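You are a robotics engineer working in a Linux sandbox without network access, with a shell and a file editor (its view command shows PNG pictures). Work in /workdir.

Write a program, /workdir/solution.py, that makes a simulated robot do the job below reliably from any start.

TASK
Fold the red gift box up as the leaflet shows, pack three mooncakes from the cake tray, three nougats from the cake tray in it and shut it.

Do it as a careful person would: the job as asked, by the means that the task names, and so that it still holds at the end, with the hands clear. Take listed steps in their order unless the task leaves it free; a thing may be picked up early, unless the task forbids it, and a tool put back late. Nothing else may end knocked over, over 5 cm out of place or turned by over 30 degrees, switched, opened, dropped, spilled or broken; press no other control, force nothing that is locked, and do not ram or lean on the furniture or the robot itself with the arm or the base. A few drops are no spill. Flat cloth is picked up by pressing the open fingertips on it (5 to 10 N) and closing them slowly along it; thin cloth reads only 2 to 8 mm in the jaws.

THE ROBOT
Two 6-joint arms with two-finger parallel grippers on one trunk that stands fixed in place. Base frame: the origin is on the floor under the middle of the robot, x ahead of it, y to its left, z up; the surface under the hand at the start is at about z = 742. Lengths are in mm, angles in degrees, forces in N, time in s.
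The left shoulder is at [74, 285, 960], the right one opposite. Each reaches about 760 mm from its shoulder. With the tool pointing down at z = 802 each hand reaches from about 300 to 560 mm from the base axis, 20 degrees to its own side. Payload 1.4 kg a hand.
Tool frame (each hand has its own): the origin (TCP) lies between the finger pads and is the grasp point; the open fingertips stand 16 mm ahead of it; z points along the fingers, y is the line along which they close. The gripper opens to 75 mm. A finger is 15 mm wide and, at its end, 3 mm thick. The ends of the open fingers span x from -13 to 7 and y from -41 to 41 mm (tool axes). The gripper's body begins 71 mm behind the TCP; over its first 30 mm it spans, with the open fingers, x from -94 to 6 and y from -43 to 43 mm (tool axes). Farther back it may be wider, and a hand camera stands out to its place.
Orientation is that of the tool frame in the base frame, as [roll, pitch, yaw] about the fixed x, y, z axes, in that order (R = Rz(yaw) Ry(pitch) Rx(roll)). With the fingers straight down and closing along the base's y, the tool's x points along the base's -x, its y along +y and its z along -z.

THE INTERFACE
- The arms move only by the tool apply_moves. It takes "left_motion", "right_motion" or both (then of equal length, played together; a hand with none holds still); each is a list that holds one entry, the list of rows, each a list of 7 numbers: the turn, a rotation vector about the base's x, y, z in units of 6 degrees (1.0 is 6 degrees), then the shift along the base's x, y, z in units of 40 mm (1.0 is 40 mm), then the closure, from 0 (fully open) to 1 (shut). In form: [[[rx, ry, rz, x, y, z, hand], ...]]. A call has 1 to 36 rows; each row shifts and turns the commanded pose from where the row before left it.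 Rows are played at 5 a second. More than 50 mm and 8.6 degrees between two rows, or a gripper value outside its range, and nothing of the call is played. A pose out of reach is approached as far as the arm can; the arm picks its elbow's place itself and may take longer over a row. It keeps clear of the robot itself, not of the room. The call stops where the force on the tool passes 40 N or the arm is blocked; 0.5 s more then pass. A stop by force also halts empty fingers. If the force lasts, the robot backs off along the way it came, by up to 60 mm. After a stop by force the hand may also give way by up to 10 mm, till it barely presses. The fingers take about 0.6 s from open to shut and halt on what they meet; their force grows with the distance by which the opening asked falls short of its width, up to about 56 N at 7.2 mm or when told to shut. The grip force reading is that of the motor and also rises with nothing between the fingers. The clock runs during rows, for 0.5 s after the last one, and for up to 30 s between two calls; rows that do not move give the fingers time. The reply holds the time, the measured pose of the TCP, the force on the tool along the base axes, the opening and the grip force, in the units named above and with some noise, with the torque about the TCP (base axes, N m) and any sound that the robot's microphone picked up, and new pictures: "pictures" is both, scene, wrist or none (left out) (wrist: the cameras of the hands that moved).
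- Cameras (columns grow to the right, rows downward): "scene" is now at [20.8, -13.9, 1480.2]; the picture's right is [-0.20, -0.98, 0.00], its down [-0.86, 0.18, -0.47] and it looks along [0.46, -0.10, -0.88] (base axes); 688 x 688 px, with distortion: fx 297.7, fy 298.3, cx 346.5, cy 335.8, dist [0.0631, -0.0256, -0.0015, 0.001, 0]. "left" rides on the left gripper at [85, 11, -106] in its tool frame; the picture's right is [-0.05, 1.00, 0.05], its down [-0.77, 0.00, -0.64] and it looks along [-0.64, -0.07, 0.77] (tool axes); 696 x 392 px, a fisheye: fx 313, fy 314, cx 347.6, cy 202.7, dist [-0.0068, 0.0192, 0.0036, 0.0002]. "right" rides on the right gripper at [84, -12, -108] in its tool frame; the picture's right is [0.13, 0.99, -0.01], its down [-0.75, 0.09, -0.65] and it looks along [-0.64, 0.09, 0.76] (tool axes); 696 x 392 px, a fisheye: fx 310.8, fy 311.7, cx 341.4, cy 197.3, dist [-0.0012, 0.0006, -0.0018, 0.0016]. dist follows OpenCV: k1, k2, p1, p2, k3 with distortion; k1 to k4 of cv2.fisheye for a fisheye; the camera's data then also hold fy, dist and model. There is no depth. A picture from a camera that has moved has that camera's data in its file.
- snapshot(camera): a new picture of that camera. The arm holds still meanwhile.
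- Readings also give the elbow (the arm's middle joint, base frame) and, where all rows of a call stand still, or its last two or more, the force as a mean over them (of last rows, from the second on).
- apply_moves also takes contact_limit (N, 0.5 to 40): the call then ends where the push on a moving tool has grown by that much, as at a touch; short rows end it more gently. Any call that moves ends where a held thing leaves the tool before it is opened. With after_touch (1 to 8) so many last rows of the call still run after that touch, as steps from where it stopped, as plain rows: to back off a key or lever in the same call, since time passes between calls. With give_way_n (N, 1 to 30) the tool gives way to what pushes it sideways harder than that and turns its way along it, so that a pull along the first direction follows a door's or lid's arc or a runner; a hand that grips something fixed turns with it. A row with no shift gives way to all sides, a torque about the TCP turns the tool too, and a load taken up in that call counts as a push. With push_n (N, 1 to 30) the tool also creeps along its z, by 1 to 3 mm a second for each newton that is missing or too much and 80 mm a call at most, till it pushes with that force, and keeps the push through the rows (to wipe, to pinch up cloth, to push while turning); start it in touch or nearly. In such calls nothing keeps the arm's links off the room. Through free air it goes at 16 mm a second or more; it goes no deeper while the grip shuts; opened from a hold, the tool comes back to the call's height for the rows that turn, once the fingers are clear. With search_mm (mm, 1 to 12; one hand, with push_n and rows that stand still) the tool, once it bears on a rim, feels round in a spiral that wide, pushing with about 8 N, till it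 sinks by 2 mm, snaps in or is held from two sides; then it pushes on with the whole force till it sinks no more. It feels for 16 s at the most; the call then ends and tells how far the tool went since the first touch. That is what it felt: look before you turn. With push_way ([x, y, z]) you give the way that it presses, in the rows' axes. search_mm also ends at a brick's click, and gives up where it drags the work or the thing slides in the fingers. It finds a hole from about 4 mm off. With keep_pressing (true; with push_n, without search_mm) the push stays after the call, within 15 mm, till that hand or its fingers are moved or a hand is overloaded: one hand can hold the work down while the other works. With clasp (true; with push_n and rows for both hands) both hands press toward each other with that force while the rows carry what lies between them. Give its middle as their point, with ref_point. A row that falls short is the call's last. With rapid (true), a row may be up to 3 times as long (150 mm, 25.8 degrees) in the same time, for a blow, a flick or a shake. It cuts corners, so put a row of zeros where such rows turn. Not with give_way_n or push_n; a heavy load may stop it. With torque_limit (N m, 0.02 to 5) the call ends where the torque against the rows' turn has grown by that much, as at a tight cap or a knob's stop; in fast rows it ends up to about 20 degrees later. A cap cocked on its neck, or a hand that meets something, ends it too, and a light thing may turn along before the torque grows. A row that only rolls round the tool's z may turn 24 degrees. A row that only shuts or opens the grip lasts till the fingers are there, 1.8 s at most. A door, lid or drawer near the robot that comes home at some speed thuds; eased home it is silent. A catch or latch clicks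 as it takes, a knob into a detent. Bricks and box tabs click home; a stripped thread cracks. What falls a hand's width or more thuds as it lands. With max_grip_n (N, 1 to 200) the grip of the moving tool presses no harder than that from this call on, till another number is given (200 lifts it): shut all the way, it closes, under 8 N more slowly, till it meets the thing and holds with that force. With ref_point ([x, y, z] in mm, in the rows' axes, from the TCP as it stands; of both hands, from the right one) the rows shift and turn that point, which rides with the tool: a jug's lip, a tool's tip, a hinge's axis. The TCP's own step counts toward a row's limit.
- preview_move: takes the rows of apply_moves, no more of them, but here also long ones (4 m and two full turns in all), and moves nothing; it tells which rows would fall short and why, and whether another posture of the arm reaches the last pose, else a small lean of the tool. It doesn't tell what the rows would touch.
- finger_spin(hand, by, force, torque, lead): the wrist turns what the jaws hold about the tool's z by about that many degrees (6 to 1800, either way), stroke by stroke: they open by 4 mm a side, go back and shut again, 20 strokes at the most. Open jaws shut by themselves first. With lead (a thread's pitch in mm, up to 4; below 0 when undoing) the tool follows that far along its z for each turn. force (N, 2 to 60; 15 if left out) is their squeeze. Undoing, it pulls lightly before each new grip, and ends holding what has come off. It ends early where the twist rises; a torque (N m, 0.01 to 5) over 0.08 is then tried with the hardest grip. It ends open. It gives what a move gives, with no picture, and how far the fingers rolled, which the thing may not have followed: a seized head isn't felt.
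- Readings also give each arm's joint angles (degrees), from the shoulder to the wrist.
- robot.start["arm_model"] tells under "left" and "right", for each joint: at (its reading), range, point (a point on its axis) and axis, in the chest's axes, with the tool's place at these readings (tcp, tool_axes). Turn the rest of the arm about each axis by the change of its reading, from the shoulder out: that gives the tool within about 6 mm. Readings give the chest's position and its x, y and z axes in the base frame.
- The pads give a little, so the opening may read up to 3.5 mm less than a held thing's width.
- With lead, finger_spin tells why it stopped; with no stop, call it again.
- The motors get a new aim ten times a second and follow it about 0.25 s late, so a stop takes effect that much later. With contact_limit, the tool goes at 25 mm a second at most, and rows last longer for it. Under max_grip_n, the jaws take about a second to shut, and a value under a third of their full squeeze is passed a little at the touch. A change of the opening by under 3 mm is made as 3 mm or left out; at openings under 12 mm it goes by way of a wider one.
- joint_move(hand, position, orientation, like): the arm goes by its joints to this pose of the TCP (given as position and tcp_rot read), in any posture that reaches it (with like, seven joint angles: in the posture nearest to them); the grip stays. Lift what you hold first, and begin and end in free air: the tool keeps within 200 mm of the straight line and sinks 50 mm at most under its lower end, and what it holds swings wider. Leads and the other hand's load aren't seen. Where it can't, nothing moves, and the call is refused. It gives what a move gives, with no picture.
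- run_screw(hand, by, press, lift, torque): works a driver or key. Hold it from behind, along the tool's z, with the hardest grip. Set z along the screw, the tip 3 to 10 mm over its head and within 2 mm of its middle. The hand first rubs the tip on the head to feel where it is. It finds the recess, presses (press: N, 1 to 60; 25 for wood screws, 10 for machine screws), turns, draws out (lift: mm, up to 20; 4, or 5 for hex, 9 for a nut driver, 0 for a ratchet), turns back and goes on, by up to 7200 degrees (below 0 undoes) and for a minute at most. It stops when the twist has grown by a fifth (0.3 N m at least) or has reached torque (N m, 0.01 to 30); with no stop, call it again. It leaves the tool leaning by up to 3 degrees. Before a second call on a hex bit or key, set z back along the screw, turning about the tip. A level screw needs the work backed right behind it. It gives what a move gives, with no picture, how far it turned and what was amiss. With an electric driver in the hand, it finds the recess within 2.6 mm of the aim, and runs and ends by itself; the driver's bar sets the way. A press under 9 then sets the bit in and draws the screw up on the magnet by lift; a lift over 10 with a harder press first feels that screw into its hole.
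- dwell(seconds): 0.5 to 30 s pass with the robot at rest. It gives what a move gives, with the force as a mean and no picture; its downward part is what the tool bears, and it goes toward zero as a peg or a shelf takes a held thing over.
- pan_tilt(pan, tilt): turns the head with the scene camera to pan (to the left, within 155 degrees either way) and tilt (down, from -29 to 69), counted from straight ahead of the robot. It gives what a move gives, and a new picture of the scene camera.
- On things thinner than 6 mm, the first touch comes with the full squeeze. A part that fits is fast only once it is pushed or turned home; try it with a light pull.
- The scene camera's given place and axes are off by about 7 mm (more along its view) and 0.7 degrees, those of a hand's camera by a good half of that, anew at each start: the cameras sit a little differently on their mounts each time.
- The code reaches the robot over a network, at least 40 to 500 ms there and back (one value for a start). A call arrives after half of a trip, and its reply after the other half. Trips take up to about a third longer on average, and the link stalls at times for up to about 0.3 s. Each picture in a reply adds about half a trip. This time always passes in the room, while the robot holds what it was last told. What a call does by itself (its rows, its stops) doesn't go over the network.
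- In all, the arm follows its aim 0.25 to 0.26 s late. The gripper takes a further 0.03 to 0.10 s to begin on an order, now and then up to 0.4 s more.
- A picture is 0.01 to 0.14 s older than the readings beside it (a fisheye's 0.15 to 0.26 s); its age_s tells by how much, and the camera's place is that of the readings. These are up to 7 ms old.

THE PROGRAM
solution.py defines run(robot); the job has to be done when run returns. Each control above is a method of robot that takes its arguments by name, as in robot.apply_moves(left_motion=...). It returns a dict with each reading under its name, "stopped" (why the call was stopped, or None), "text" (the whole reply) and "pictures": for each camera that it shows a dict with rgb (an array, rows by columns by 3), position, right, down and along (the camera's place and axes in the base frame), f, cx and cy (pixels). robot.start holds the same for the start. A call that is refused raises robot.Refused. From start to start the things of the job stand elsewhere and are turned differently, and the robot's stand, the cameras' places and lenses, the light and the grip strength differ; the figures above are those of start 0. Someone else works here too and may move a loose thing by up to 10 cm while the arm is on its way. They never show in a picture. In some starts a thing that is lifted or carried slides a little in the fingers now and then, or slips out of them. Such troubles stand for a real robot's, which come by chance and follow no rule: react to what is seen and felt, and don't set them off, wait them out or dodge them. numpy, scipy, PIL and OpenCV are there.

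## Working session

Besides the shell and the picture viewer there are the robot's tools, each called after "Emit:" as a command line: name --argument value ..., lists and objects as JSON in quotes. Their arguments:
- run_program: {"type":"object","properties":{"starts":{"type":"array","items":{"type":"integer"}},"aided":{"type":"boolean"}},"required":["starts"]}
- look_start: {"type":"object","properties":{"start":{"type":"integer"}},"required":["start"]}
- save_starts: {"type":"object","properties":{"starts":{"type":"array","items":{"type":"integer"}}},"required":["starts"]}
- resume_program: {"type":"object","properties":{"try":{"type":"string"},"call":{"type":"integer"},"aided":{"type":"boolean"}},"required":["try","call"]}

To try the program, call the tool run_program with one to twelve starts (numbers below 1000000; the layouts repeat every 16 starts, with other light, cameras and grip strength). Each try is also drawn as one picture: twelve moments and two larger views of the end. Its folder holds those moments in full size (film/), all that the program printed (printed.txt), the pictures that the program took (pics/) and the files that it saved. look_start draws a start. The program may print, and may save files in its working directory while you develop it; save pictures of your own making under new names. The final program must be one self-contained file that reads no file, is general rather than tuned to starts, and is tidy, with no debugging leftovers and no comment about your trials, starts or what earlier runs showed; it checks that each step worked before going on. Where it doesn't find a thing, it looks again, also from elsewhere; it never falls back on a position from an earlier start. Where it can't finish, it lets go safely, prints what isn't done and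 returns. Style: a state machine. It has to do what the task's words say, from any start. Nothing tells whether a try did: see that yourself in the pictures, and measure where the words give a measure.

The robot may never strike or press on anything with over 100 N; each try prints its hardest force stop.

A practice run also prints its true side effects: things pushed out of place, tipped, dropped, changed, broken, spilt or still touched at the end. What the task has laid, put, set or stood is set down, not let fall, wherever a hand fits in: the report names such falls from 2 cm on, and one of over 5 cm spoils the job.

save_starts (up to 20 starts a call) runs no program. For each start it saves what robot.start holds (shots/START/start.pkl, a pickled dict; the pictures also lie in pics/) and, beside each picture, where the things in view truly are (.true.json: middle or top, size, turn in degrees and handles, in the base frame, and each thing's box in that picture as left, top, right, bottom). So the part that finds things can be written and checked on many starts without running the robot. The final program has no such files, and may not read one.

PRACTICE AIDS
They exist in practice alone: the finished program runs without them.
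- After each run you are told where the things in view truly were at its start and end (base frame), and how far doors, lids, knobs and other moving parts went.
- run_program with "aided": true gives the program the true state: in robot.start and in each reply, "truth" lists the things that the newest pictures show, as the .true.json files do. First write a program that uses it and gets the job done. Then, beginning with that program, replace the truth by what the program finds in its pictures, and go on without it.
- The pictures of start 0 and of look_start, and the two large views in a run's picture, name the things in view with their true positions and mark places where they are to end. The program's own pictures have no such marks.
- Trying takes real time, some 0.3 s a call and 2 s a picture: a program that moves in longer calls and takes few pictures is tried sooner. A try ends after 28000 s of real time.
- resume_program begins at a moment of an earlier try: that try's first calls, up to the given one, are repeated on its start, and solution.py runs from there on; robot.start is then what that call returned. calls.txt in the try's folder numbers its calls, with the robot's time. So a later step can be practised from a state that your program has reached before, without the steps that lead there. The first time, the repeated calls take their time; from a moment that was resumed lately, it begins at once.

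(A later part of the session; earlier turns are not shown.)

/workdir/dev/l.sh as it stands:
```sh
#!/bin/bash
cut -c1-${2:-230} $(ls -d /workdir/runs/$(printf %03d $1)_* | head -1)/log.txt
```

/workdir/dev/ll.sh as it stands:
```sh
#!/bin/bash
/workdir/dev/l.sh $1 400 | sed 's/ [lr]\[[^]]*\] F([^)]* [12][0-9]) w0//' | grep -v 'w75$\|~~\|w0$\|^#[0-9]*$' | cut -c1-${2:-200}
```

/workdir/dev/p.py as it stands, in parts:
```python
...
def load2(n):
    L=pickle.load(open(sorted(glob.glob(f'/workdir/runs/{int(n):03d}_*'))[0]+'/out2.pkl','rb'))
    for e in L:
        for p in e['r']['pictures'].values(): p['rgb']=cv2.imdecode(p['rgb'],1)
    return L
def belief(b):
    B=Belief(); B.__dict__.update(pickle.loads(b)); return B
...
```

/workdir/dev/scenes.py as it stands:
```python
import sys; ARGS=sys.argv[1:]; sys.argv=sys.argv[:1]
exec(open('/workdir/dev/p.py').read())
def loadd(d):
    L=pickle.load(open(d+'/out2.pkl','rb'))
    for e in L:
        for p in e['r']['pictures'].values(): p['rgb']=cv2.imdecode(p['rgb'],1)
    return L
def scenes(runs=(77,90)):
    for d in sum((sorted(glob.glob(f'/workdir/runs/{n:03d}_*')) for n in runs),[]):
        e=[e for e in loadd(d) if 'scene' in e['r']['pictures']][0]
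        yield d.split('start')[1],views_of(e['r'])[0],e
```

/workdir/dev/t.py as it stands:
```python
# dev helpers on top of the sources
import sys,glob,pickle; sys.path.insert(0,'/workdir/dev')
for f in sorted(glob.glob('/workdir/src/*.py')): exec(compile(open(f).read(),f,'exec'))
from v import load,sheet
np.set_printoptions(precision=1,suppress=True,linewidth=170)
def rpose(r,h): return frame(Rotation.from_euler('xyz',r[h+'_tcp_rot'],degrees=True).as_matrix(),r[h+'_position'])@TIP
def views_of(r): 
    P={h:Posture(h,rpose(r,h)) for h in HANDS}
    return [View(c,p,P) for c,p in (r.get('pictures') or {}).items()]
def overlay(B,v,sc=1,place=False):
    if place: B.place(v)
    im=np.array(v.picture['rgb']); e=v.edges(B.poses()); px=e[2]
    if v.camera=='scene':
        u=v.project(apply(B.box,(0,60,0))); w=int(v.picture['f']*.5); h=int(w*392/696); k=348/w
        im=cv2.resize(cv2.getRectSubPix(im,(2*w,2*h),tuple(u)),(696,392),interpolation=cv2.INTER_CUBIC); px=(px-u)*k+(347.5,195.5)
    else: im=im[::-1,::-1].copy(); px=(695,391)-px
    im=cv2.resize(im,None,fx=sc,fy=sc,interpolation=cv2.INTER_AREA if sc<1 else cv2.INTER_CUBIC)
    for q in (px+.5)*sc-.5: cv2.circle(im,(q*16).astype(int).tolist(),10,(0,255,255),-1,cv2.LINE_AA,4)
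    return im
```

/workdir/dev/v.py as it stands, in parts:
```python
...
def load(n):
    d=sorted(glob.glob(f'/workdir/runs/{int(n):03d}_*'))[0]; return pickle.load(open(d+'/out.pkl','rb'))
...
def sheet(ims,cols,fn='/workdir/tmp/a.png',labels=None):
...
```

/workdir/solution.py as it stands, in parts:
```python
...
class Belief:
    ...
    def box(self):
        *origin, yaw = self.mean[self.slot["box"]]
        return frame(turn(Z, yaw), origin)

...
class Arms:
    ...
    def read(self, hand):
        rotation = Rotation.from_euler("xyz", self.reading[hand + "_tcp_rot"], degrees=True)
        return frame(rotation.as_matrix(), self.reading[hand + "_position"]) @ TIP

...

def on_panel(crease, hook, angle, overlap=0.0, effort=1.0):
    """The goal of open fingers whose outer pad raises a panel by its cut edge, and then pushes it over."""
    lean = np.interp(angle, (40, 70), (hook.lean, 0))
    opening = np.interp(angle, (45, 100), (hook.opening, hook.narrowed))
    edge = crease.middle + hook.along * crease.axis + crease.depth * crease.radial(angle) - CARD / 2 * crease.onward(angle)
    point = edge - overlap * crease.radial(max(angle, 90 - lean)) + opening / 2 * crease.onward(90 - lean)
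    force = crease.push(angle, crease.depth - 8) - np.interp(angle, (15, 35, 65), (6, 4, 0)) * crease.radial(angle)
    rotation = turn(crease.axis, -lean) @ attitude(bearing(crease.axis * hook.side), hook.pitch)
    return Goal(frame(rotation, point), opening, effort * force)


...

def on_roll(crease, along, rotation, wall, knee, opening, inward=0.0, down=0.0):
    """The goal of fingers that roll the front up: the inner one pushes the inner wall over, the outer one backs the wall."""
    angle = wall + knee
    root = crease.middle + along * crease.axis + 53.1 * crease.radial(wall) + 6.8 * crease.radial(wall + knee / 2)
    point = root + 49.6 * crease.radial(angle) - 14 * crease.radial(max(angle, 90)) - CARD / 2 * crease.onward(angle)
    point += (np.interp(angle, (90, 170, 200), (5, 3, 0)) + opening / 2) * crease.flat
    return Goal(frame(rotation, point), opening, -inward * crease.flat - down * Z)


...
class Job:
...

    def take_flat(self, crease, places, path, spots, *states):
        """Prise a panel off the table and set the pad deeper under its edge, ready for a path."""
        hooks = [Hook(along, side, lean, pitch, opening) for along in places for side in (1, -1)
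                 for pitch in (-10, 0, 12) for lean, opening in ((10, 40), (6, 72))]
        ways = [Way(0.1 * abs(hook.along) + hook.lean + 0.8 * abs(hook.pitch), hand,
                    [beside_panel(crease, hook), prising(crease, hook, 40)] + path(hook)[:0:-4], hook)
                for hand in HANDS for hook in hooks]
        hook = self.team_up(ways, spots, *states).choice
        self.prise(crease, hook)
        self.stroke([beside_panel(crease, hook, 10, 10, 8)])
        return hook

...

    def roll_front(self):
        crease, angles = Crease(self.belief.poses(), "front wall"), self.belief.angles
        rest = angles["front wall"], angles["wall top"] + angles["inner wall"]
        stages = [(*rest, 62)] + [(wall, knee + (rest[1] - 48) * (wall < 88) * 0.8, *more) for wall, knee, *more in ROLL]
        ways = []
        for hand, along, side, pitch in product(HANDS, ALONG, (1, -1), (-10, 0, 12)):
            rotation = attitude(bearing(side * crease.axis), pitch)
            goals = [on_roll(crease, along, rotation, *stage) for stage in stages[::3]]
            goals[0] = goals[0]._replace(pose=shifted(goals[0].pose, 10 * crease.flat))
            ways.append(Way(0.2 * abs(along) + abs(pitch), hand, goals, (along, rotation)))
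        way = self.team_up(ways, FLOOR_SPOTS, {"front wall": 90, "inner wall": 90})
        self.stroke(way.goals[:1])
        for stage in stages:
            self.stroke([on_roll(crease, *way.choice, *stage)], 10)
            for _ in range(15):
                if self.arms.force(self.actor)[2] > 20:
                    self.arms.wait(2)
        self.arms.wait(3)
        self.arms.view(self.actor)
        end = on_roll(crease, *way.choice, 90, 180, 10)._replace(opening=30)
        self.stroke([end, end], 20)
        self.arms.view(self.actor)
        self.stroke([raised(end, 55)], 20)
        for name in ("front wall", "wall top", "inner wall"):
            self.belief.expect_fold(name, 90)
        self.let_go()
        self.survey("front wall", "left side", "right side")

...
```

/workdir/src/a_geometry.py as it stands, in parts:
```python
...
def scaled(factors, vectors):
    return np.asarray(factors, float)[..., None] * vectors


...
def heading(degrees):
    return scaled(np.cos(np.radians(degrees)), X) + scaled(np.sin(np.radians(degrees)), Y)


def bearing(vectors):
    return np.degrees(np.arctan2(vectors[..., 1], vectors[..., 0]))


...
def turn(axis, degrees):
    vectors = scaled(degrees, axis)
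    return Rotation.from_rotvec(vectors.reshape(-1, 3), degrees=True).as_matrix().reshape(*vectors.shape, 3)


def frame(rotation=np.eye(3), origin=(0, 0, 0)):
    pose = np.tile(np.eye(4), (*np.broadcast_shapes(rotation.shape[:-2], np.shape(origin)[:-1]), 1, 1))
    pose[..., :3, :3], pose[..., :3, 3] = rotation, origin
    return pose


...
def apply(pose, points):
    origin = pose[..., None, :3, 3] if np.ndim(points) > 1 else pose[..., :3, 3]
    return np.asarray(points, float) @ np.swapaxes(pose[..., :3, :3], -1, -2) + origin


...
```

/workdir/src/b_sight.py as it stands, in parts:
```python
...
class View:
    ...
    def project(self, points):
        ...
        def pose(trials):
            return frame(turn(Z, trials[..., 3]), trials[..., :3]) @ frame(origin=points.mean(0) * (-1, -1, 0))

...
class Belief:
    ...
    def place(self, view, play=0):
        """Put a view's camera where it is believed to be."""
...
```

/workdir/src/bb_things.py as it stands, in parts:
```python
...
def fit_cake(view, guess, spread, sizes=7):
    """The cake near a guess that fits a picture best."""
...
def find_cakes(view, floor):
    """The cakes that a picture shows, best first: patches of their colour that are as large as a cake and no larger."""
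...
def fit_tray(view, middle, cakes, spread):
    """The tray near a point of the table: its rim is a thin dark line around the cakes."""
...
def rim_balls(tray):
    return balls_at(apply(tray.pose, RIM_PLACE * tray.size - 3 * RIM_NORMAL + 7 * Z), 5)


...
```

```bash
cd /workdir && for n in 53 55 57 58; do echo "== $n"; head -c 300 runs/0${n}_start0/calls.txt | head -2; sed -n '/^STATE=/,$p' runs/0${n}_start0/solution.py | tail -n +2 | cut -c1-220 | head -22; dev/ll.sh $n 120 | grep 'wt=\|iw=\|fw=\|==' | head -16; done 2>&1 | head -90
```

```text
== 53
1 4.2 s apply_moves
2 4.4 s snapshot
def to(j,x,y): j.slide(frame(j.belief.box[:3,:3],(x,y,j.belief.box[2,3])),[(0,40)])
def main(j):
    j.raise_front(); 
    for n in ('front wall','wall top','inner wall'): j.belief.expect_fold(n,SPY.T[n]['now'] or j.belief.angles[n])
    SPY.mark('fw')
    j.roll_front()
#178 r[-25.3 -156.8 7.0] F(-0 -11 -2) w73 rgb=(394, 112, 744, -7, 0) fw=1
#179 r[-23.6 -140.8 41.7] F(-2 -13 3) w73 rgb=(396, 114, 744, -7, 0) iw=21 wt=21 fw=0
#180 r[-28.3 -160.9 24.9] F(-3 -1 0) w72 iw=5 wt=5
#183 r[-25.0 -151.7 23.6] F(-2 -4 -1) w72 iw=10 wt=10 fw=5
#184 r[-25.0 -142.4 45.2] F(4 1 -2) w72 iw=14 wt=15 fw=13
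#185 r[-25.2 -135.6 62.5] F(-2 -4 -0) w57 iw=18 wt=19 fw=22
#186 r[-25.4 -127.1 74.8] F(-5 -6 -1) w42 iw=19 wt=21 fw=32
#187 r[-25.8 -113.7 83.7] F(-4 -7 1) w29 wt=22 fw=45
#188 r[-26.5 -96.0 86.5] F(-4 -7 1) w26 iw=16 wt=19 fw=60
#189 r[-26.5 -77.2 85.8] F(-5 -8 2) w26 iw=14 wt=17 fw=74 lfe=84
#190 r[-26.2 -60.7 80.8] F(-7 -8 2) w26 iw=13 wt=16 fw=88 lfe=90
#191 r[-26.5 -50.1 74.7] F(-3 -6 4) w26 iw=14 wt=18 fw=95 lfe=107
#192 r[-28.6 -48.2 66.0] F(-3 -8 10) w27 wt=20 fw=100 lfe=126 ls=69
== end @193 t=417
== 55
1 4.2 s apply_moves
2 4.4 s snapshot
def main(j):
    j.roll_front()
#180 r[0.9 -157.0 7.7] F(4 -8 -1) w73 fw=2
#181 r[2.2 -144.5 37.9] F(-6 -17 5) w73 rgb=(395, 112, 744, -7, 0) iw=21 wt=17 fw=0
#182 r[0.4 -162.2 24.0] F(-2 -1 2) w72 iw=6 wt=3
#186 r[-0.4 -154.0 16.8] F(2 -5 -2) w72 iw=11 wt=8 fw=2
#188 r[-0.8 -149.5 30.9] F(-2 -8 0) w70 rgb=(395, 113, 744, -7, 0) iw=16 wt=13 fw=6
#190 r[-1.2 -148.1 41.0] F(-6 -11 3) w55 iw=23 wt=19 fw=7
#192 r[2.1 -125.9 48.5] F(-4 -6 2) w38 iw=44 wt=34 fw=9
#194 r[2.3 -109.6 61.2] F(6 0 0) w26 iw=47 wt=42 fw=24
#196 r[2.4 -87.2 69.9] F(-8 -9 2) w25 iw=45 wt=44 fw=44
#198 r[2.5 -64.0 70.3] F(-7 -8 3) w25 wt=46 fw=62
#200 r[4.7 -42.6 65.9] F(6 4 8) w25 wt=45 fw=77 rfe=100 lfe=103
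#201 fw=78 rfe=101 lfe=104
#202 r[6.2 -25.2 57.5] F(-1 -2 9) w25 wt=44 fw=92 rfe=125 lfe=128
#204 wt=45 rfe=126 lfe=129
#205 r[5.2 -25.7 53.1] F(2 -0 22) w25 fw=94 rfe=128 lfe=132
#209 r[0.9 -33.7 44.7] F(3 1 32) w25 wt=46
== 57
1 4.2 s apply_moves
2 4.4 s snapshot
def main(j):
    j.roll_front()
#178 r[-36.0 -156.2 9.6] F(-4 -12 -2) w73 rgb=(394, 112, 744, -7, 0) fw=2
#179 r[-35.7 -143.3 41.2] F(-2 -13 4) w73 rgb=(395, 112, 744, -7, 0) iw=22 wt=17 fw=0
#180 r[-38.9 -161.3 24.2] F(2 2 -1) w72 iw=7 wt=3
#181 r[-38.0 -163.7 6.6] F(-2 1 7) w72 iw=1 wt=-1
#183 r[-25.8 -114.7 27.6] F(4 3 -3) w72 wt=1 iw=5
   fit s0.87 l0.90 r0.99 [393.6 103.2 743.   -8. ] wt=88(1) iw=88(5) ls=76 lfe=83 lbe=83 rs=74 rfe=84 rbe=96
== end @217 t=450
== 58
1 4.2 s apply_moves
2 4.4 s snapshot
def main(j):
    j.roll_front()
#178 r[-20.9 -156.4 8.2] F(-2 -11 -2) w73 rgb=(394, 112, 744, -7, 0) fw=1
#179 r[-19.3 -144.0 40.2] F(-2 -15 4) w73 rgb=(395, 112, 744, -7, 0) iw=20 wt=18 fw=0
#180 r[-22.6 -171.3 22.4] F(1 2 -0) w72 iw=6 wt=4
#183 r[-19.7 -152.5 17.5] F(-2 -10 -1) w73 iw=12 wt=10
#184 r[-20.0 -148.0 29.8] F(-0 -10 -0) w71 iw=18 wt=16 fw=2
#185 r[-19.7 -139.3 41.1] F(-5 -11 4) w55 iw=36 wt=25 fw=0
#186 r[-17.3 -122.2 47.8] F(-2 -7 1) w38 iw=45 wt=27 fw=16 rfe=86
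#187 r[-17.4 -111.9 62.3] F(-4 -9 2) w26 rgb=(395, 113, 744, -7, 0) iw=43 wt=28 fw=34
#188 r[-17.5 -90.7 73.8] F(-2 -5 3) w26 iw=41 wt=26 fw=54
#189 r[-17.5 -67.2 76.3] F(-2 -6 2) w26 iw=40 fw=73 lfe=83
#190 r[-17.9 -53.6 74.1] F(-2 -6 3) w26 wt=25 fw=84 lfe=91
#191 r[-18.5 -50.0 68.0] F(-0 -3 14) w25 iw=47 fw=86 lfe=96 ls=73
#192 r[-17.7 -46.0 59.1] F(1 1 26) w26 iw=52 wt=24 fw=94 lfe=109 ls=76
#193 r[-19.0 -48.1 51.8] F(-2 1 34) w26 iw=56 lfe=110
== end @194 t=418
```

```bash
cd /workdir && python - <<'E'
import re
for n in ('058',):
    s=open(f'runs/{n}_start0/solution.py').read()
    for name in ('def on_panel','def on_edge','def on_front','def on_roll','    def take_flat','    def roll_front'):
        i=s.find(name)
        if i>=0: print(s[i:s.index('\n\n',i)]);print()
    i=s.find('\nROLL'); print(s[i:i+500].split('# ====')[0])
E
dev/ll.sh 58 120 | sed -n 1,18p
```

```text
def on_panel(crease, hook, angle, overlap=0.0, effort=1.0):
    """The goal of open fingers whose outer pad raises a panel by its cut edge, and then pushes it over."""
    lean = np.interp(angle, (50, 110, 215, 260), (hook.lean, 0, 0, -15))
    opening = np.interp(angle, (45, 100), (hook.opening, 25))
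    edge = crease.middle + hook.along * crease.axis + crease.depth * crease.radial(angle) - CARD / 2 * crease.onward(angle)
    point = edge - overlap * crease.radial(max(angle, 90 - lean)) + opening / 2 * crease.onward(90 - lean)
    force = crease.push(angle, crease.depth - 8) - np.interp(angle, (15, 35, 65), (6, 4, 0)) * crease.radial(angle)
    rotation = turn(crease.axis, -lean) @ attitude(bearing(crease.axis * hook.side), hook.pitch)
    return Goal(frame(rotation, point), opening, effort * force)

def on_front(crease, hook, wall, knee, inward, down, overlap=11):
    """As on_panel for the inner wall, which the front wall carries and the two creases between them bend by `knee`."""
    goal = on_panel(crease, hook, wall + knee, overlap)
    root = 53.1 * crease.radial(wall) + 6.8 * crease.radial(wall + max(knee / 2, knee - 30)) - 59.9 * crease.flat
    return Goal(shifted(goal.pose, root), goal.opening, -inward * crease.flat - down * Z)

    def take_flat(self, crease, places, path, spots, *states):
        """Prise a panel off the table and set the pad deeper under its edge, ready for a path."""
        hooks = [Hook(along, side, lean, pitch, opening) for along in places for side in (1, -1)
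                 for pitch in (-10, 0, 12) for lean, opening in ((10, 40), (6, 72))]
        ways = [Way(0.1 * abs(hook.along) + hook.lean + 0.8 * abs(hook.pitch), hand,
                    [beside_panel(crease, hook), prising(crease, hook, 40)] + path(hook)[:0:-4], hook)
                for hand in HANDS for hook in hooks]
        hook = self.team_up(ways, spots, *states).choice
        self.prise(crease, hook)
        self.stroke([beside_panel(crease, hook, 10, 10, 8)])
        return hook

    def roll_front(self):
        crease = Crease(self.belief.poses(), "inner wall")


ROLL = ((0, 12, 5, -1), (0, 30, 6, -1), (0, 48, 6, 0), (0, 66, 6, 0), (3, 82, 4.5, 0), (20, 86, 4.2, 1.5), (40, 86, 3.5, 3), (60, 82, 2.3, 4), (77, 76, 1, 4.5),
        (79, 92, -1, 6), (80, 108, -2, 9), (82, 124, -3, 9), (86, 140, -4, 6), (90, 155, -5, 4, 14), (90, 170, -6, 2, 14), (90, 180, -7, 1, 14), (90, 180, -11, 1, 14))


   plan right [22, -1, 6, 12, 72] 36 hold (-25, 65) (45, 20, -60) 10
#172 l[-24.0 64.0 14.1] F(-1 0 1) w0 r[-21.6 -165.8 17.3] F(-1 -0 0) w72 rbe=96 ls=72
#176 r[-22.0 -165.6 5.0] F(-4 -4 2) w72
#177 r[-22.0 -166.1 3.7] F(-1 -1 8) w72
#178 r[-20.9 -156.4 8.2] F(-2 -11 -2) w73 rgb=(394, 112, 744, -7, 0) fw=1
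#179 r[-19.3 -144.0 40.2] F(-2 -15 4) w73 rgb=(395, 112, 744, -7, 0) iw=20 wt=18 fw=0
#180 r[-22.6 -171.3 22.4] F(1 2 -0) w72 iw=6 wt=4
#181 r[-21.5 -170.5 4.5] F(-1 0 6) w72
#182 r[-20.5 -156.6 5.0] F(-3 -10 4) w73
#183 r[-19.7 -152.5 17.5] F(-2 -10 -1) w73 iw=12 wt=10
#184 r[-20.0 -148.0 29.8] F(-0 -10 -0) w71 iw=18 wt=16 fw=2
#185 r[-19.7 -139.3 41.1] F(-5 -11 4) w55 iw=36 wt=25 fw=0
#186 r[-17.3 -122.2 47.8] F(-2 -7 1) w38 iw=45 wt=27 fw=16 rfe=86
#187 r[-17.4 -111.9 62.3] F(-4 -9 2) w26 rgb=(395, 113, 744, -7, 0) iw=43 wt=28 fw=34
#188 r[-17.5 -90.7 73.8] F(-2 -5 3) w26 iw=41 wt=26 fw=54
#189 r[-17.5 -67.2 76.3] F(-2 -6 2) w26 iw=40 fw=73 lfe=83
#190 r[-17.9 -53.6 74.1] F(-2 -6 3) w26 wt=25 fw=84 lfe=91
#191 r[-18.5 -50.0 68.0] F(-0 -3 14) w25 iw=47 fw=86 lfe=96 ls=73
```

```bash
cd /workdir && cat > tmp/c4.py <<'E'
exec(open('/workdir/dev/t.py').read())
import json
for k in range(16):
    T={}
    for f in glob.glob(f'/workdir/shots/{k}/pics/*.true.json'):
        d=json.load(open(f)); d=d if isinstance(d,list) else d.get('things',d)
        for t in d: T[t['name']+str(t.get('centre'))]=t
    tr=[t for t in T.values() if t['name']=='cake tray']; cs=[t for t in T.values() if t['name'].startswith(('moon','noug'))]
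    if k==0: print(tr,cs[0])
    if not tr: print(k,'no tray',len(cs)); continue
    tr=tr[0]; P=frame(turn(Z,tr['yaw']),tr['centre']); o=[]
    for c in cs:
        r=[]
        for d in (0,90):
            m=[99,99]
            for s in (0,180):
                n=heading(c['yaw']+d+s); f=np.array(c['centre'])+n*c['size'][0]/2+scaled([-10,0,10],heading(c['yaw']+d+90))
                for g in range(30,-1,-1):
                    p=f+g*n
                    if (abs(apply(np.linalg.inv(P),p))[:,:2]>np.array(tr['size'][:2])/2).any(): m[0]=min(m[0],g)
                    for e in cs:
                        if e is not c and (abs(apply(np.linalg.inv(frame(turn(Z,e['yaw']),e['centre'])),p))[:,:2]<e['size'][0]/2).all(1).any(): m[1]=min(m[1],g)
            r.append(m)
        o.append(max(r,key=min))
    print(k,sorted({(c['name'][0],*np.round(c['size']).astype(int).tolist()) for c in cs}),o,'%.1f'%(cs[0]['centre'][2]-cs[0]['size'][2]/2-tr['centre'][2]+tr['size'][2]/2))
E
python tmp/c4.py
```

```text
[{'name': 'cake tray', 'centre': [414.0, -260.0, 749.0], 'size': [203.0, 254.0, 13.0], 'yaw': -167.0, 'tilt': 0, 'foot_top_z': [742.0, 755.0], 'box': [80, 87, 263, 242]}] {'name': 'mooncake', 'centre': [471.0, -344.0, 756.0], 'size': [44.0, 44.0, 19.0], 'yaw': 10.0, 'tilt': 0, 'foot_top_z': [747.0, 766.0], 'box': [118, 195, 153, 226]}
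0 [('m', 44, 44, 19), ('n', 44, 44, 19)] [[99, 99], [99, 99], [99, 99], [99, 99], [99, 99], [99, 99]] 4.0
1 [('m', 50, 50, 19), ('n', 52, 52, 20)] [[99, 99], [22, 99], [99, 99], [99, 99], [99, 24], [99, 99]] 4.5
2 no tray 6
3 no tray 6
4 no tray 6
5 [('m', 48, 48, 21), ('n', 49, 49, 20)] [[99, 29], [99, 26], [99, 16], [99, 26], [99, 99], [27, 99]] 3.0
6 no tray 6
7 [('m', 48, 48, 21), ('n', 52, 52, 22)] [[99, 28], [99, 26], [99, 99], [25, 99], [24, 25], [26, 99]] 4.0
8 no tray 6
9 [('m', 51, 51, 19), ('n', 44, 44, 22)] [[99, 99], [27, 99], [99, 99], [99, 99], [99, 99], [13, 99]] 4.5
10 [('m', 46, 46, 20), ('n', 45, 45, 21)] [[99, 99], [22, 99], [28, 99], [99, 99], [99, 99], [99, 99]] 4.0
11 [('m', 47, 47, 20), ('n', 51, 51, 21)] [[99, 99], [99, 99], [99, 99], [99, 25], [27, 99], [28, 99]] 5.0
12 [('m', 45, 45, 20), ('n', 49, 49, 19)] [[99, 99], [99, 99], [99, 99], [99, 99], [99, 99], [29, 99]] 4.0
13 no tray 6
14 [('m', 49, 49, 20), ('n', 52, 52, 20)] [[99, 99], [24, 99], [99, 99], [23, 99], [99, 99], [99, 99]] 4.5
15 [('m', 48, 48, 20), ('n', 45, 45, 20)] [[21, 99], [25, 99], [99, 99], [99, 99], [99, 99], [28, 99]] 3.5
```

```bash
cd /workdir && cat > tmp/c5.py <<'E'
exec(open('/workdir/dev/scenes.py').read())
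L=load2(86); ims=[];lab=[]
B=belief([x['fits'][-1][1] for x in L if 'fits' in x][0])
tray=None
for e in L:
    for v in views_of(e['r']):
        B.place(v); T=e['T']
        if v.camera=='scene' and tray is None:
            z=B.box[2,3]-1.5; cakes=find_cakes(v,z+4); tray=fit_tray(v,np.mean([c.foot for c in cakes],0)-4*Z,cakes,30); print(tray.pose[:3,3],bearing(tray.pose[:,0]),tray.size)
        elif v.camera=='right' and v.pose[1,3]<-130:
            cs=[fit_cake(v,c,20) for c in cakes]
            t=fit_tray(v,tray.pose[:3,3],[c for c in cs if c.match>.3],20); print(e['n'],v.postures['right'].pose[:3,3],t.pose[:3,3],'%.0f'%bearing(t.pose[:,0]),t.size,'%.2f'%t.match,[('%.0f %.2f'%(c.size,c.match)) for c in cs])
            im=np.array(v.picture['rgb'])
            for q in v.project(rim_balls(t)[:,:3]): cv2.circle(im,q.astype(int).tolist(),2,(0,0,255),-1)
            for c in cs:
                if c.match>.3:
                    for q in v.project(c.foot+c.size*(np.array(list(product((-.5,.5),(-.5,.5),(0,1))))*CAKE_SHAPE)@turn(Z,-c.yaw)): cv2.circle(im,q.astype(int).tolist(),2,(255,0,255),-1)
            ims.append(cv2.resize(im[::-1,::-1],None,fx=.7,fy=.7)); lab.append(str(e['n']))
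sheet(ims[:6],3,labels=lab[:6])
E
python tmp/c5.py
```

```text
[ 406.2 -269.5  742. ] 11.516712596666853 [208.2 262.4   0. ]
417 [ 483.9 -352.2  802.2] [ 409.5 -264.4  742. ] 12 [194.  252.7   0. ] 0.36 ['44 0.48', '45 0.74', '45 0.57', '45 0.88', '40 0.49', '51 0.04']
425 [ 483.5 -347.7  755.6] [ 409.6 -265.6  742. ] 11 [197.  254.4   0. ] 0.25 ['44 0.60', '46 0.67', '41 0.38', '45 0.84', '46 0.26', '45 0.25']
437 [ 462.  -166.8  798.2] [ 402.2 -265.6  742. ] 11 [207.2 251.3   0. ] 0.32 ['45 0.76', '53 0.00', '52 0.00', '50 0.06', '44 0.75', '48 0.00']
445 [ 454.  -160.9  756.3] [ 400.8 -260.8  742. ] 9 [211. 242.   0.] 0.27 ['45 0.66', '53 0.00', '46 0.00', '37 0.39', '45 0.93', '48 0.00']
457 [ 364.4 -275.   800.6] [ 403.3 -270.2  742. ] 11 [212.  259.5   0. ] 0.62 ['41 -0.54', '45 0.69', '45 0.78', '47 0.36', '43 0.42', '45 0.72']
464 [ 364.  -258.1  756.6] [ 403.4 -270.2  742. ] 10 [212.  268.1   0. ] 0.39 ['41 -0.50', '46 0.70', '46 0.76', '37 0.12', '45 0.31', '46 0.97']
476 [ 405.2 -357.5  798.8] [ 404.5 -289.4  742. ] 12 [208.  261.1   0. ] 0.40 ['41 0.00', '45 0.67', '55 0.00', '45 0.84', '48 0.00', '46 0.84']
481 [ 389.7 -363.3  754.1] [ 410.  -288.7  742. ] 11 [206.  249.4   0. ] 0.31 ['51 0.00', '46 0.33', '43 0.00', '45 0.79', '44 0.00', '47 0.85']
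493 [ 468.  -257.3  799.1] [ 406.8 -271.7  742. ] 11 [200.  256.4   0. ] 0.47 ['41 -0.16', '43 0.48', '55 0.00', '45 0.86', '44 0.72', '43 0.00']
499 [ 462.6 -256.4  755.4] [ 409.7 -268.8  742. ] 11 [198.1 266.3   0. ] 0.35 ['41 -0.01', '45 0.78', '49 0.00', '49 0.85', '37 0.45', '49 0.00']
511 [ 365.1 -185.3  797. ] [ 407.  -276.3  742. ] 11 [212.  271.8   0. ] 0.62 ['41 -0.08', '47 0.32', '41 -0.45', '37 -0.07', '46 0.85', '37 -0.52']
517 [ 370.4 -187.5  753.6] [ 386.3 -281.5  742. ] 10 [168.5 286.8   0. ] 0.43 ['41 -0.05', '56 0.05', '41 -0.13', '37 -0.05', '47 0.77', '37 -0.24']
532 [ 275.2 -182.7  908.1] [ 402.9 -266.5  742. ] 12 [211.4 271.8   0. ] 0.48 ['41 -0.50', '44 0.65', '41 -0.05', '37 -0.59', '37 -0.59', '45 0.00']
```

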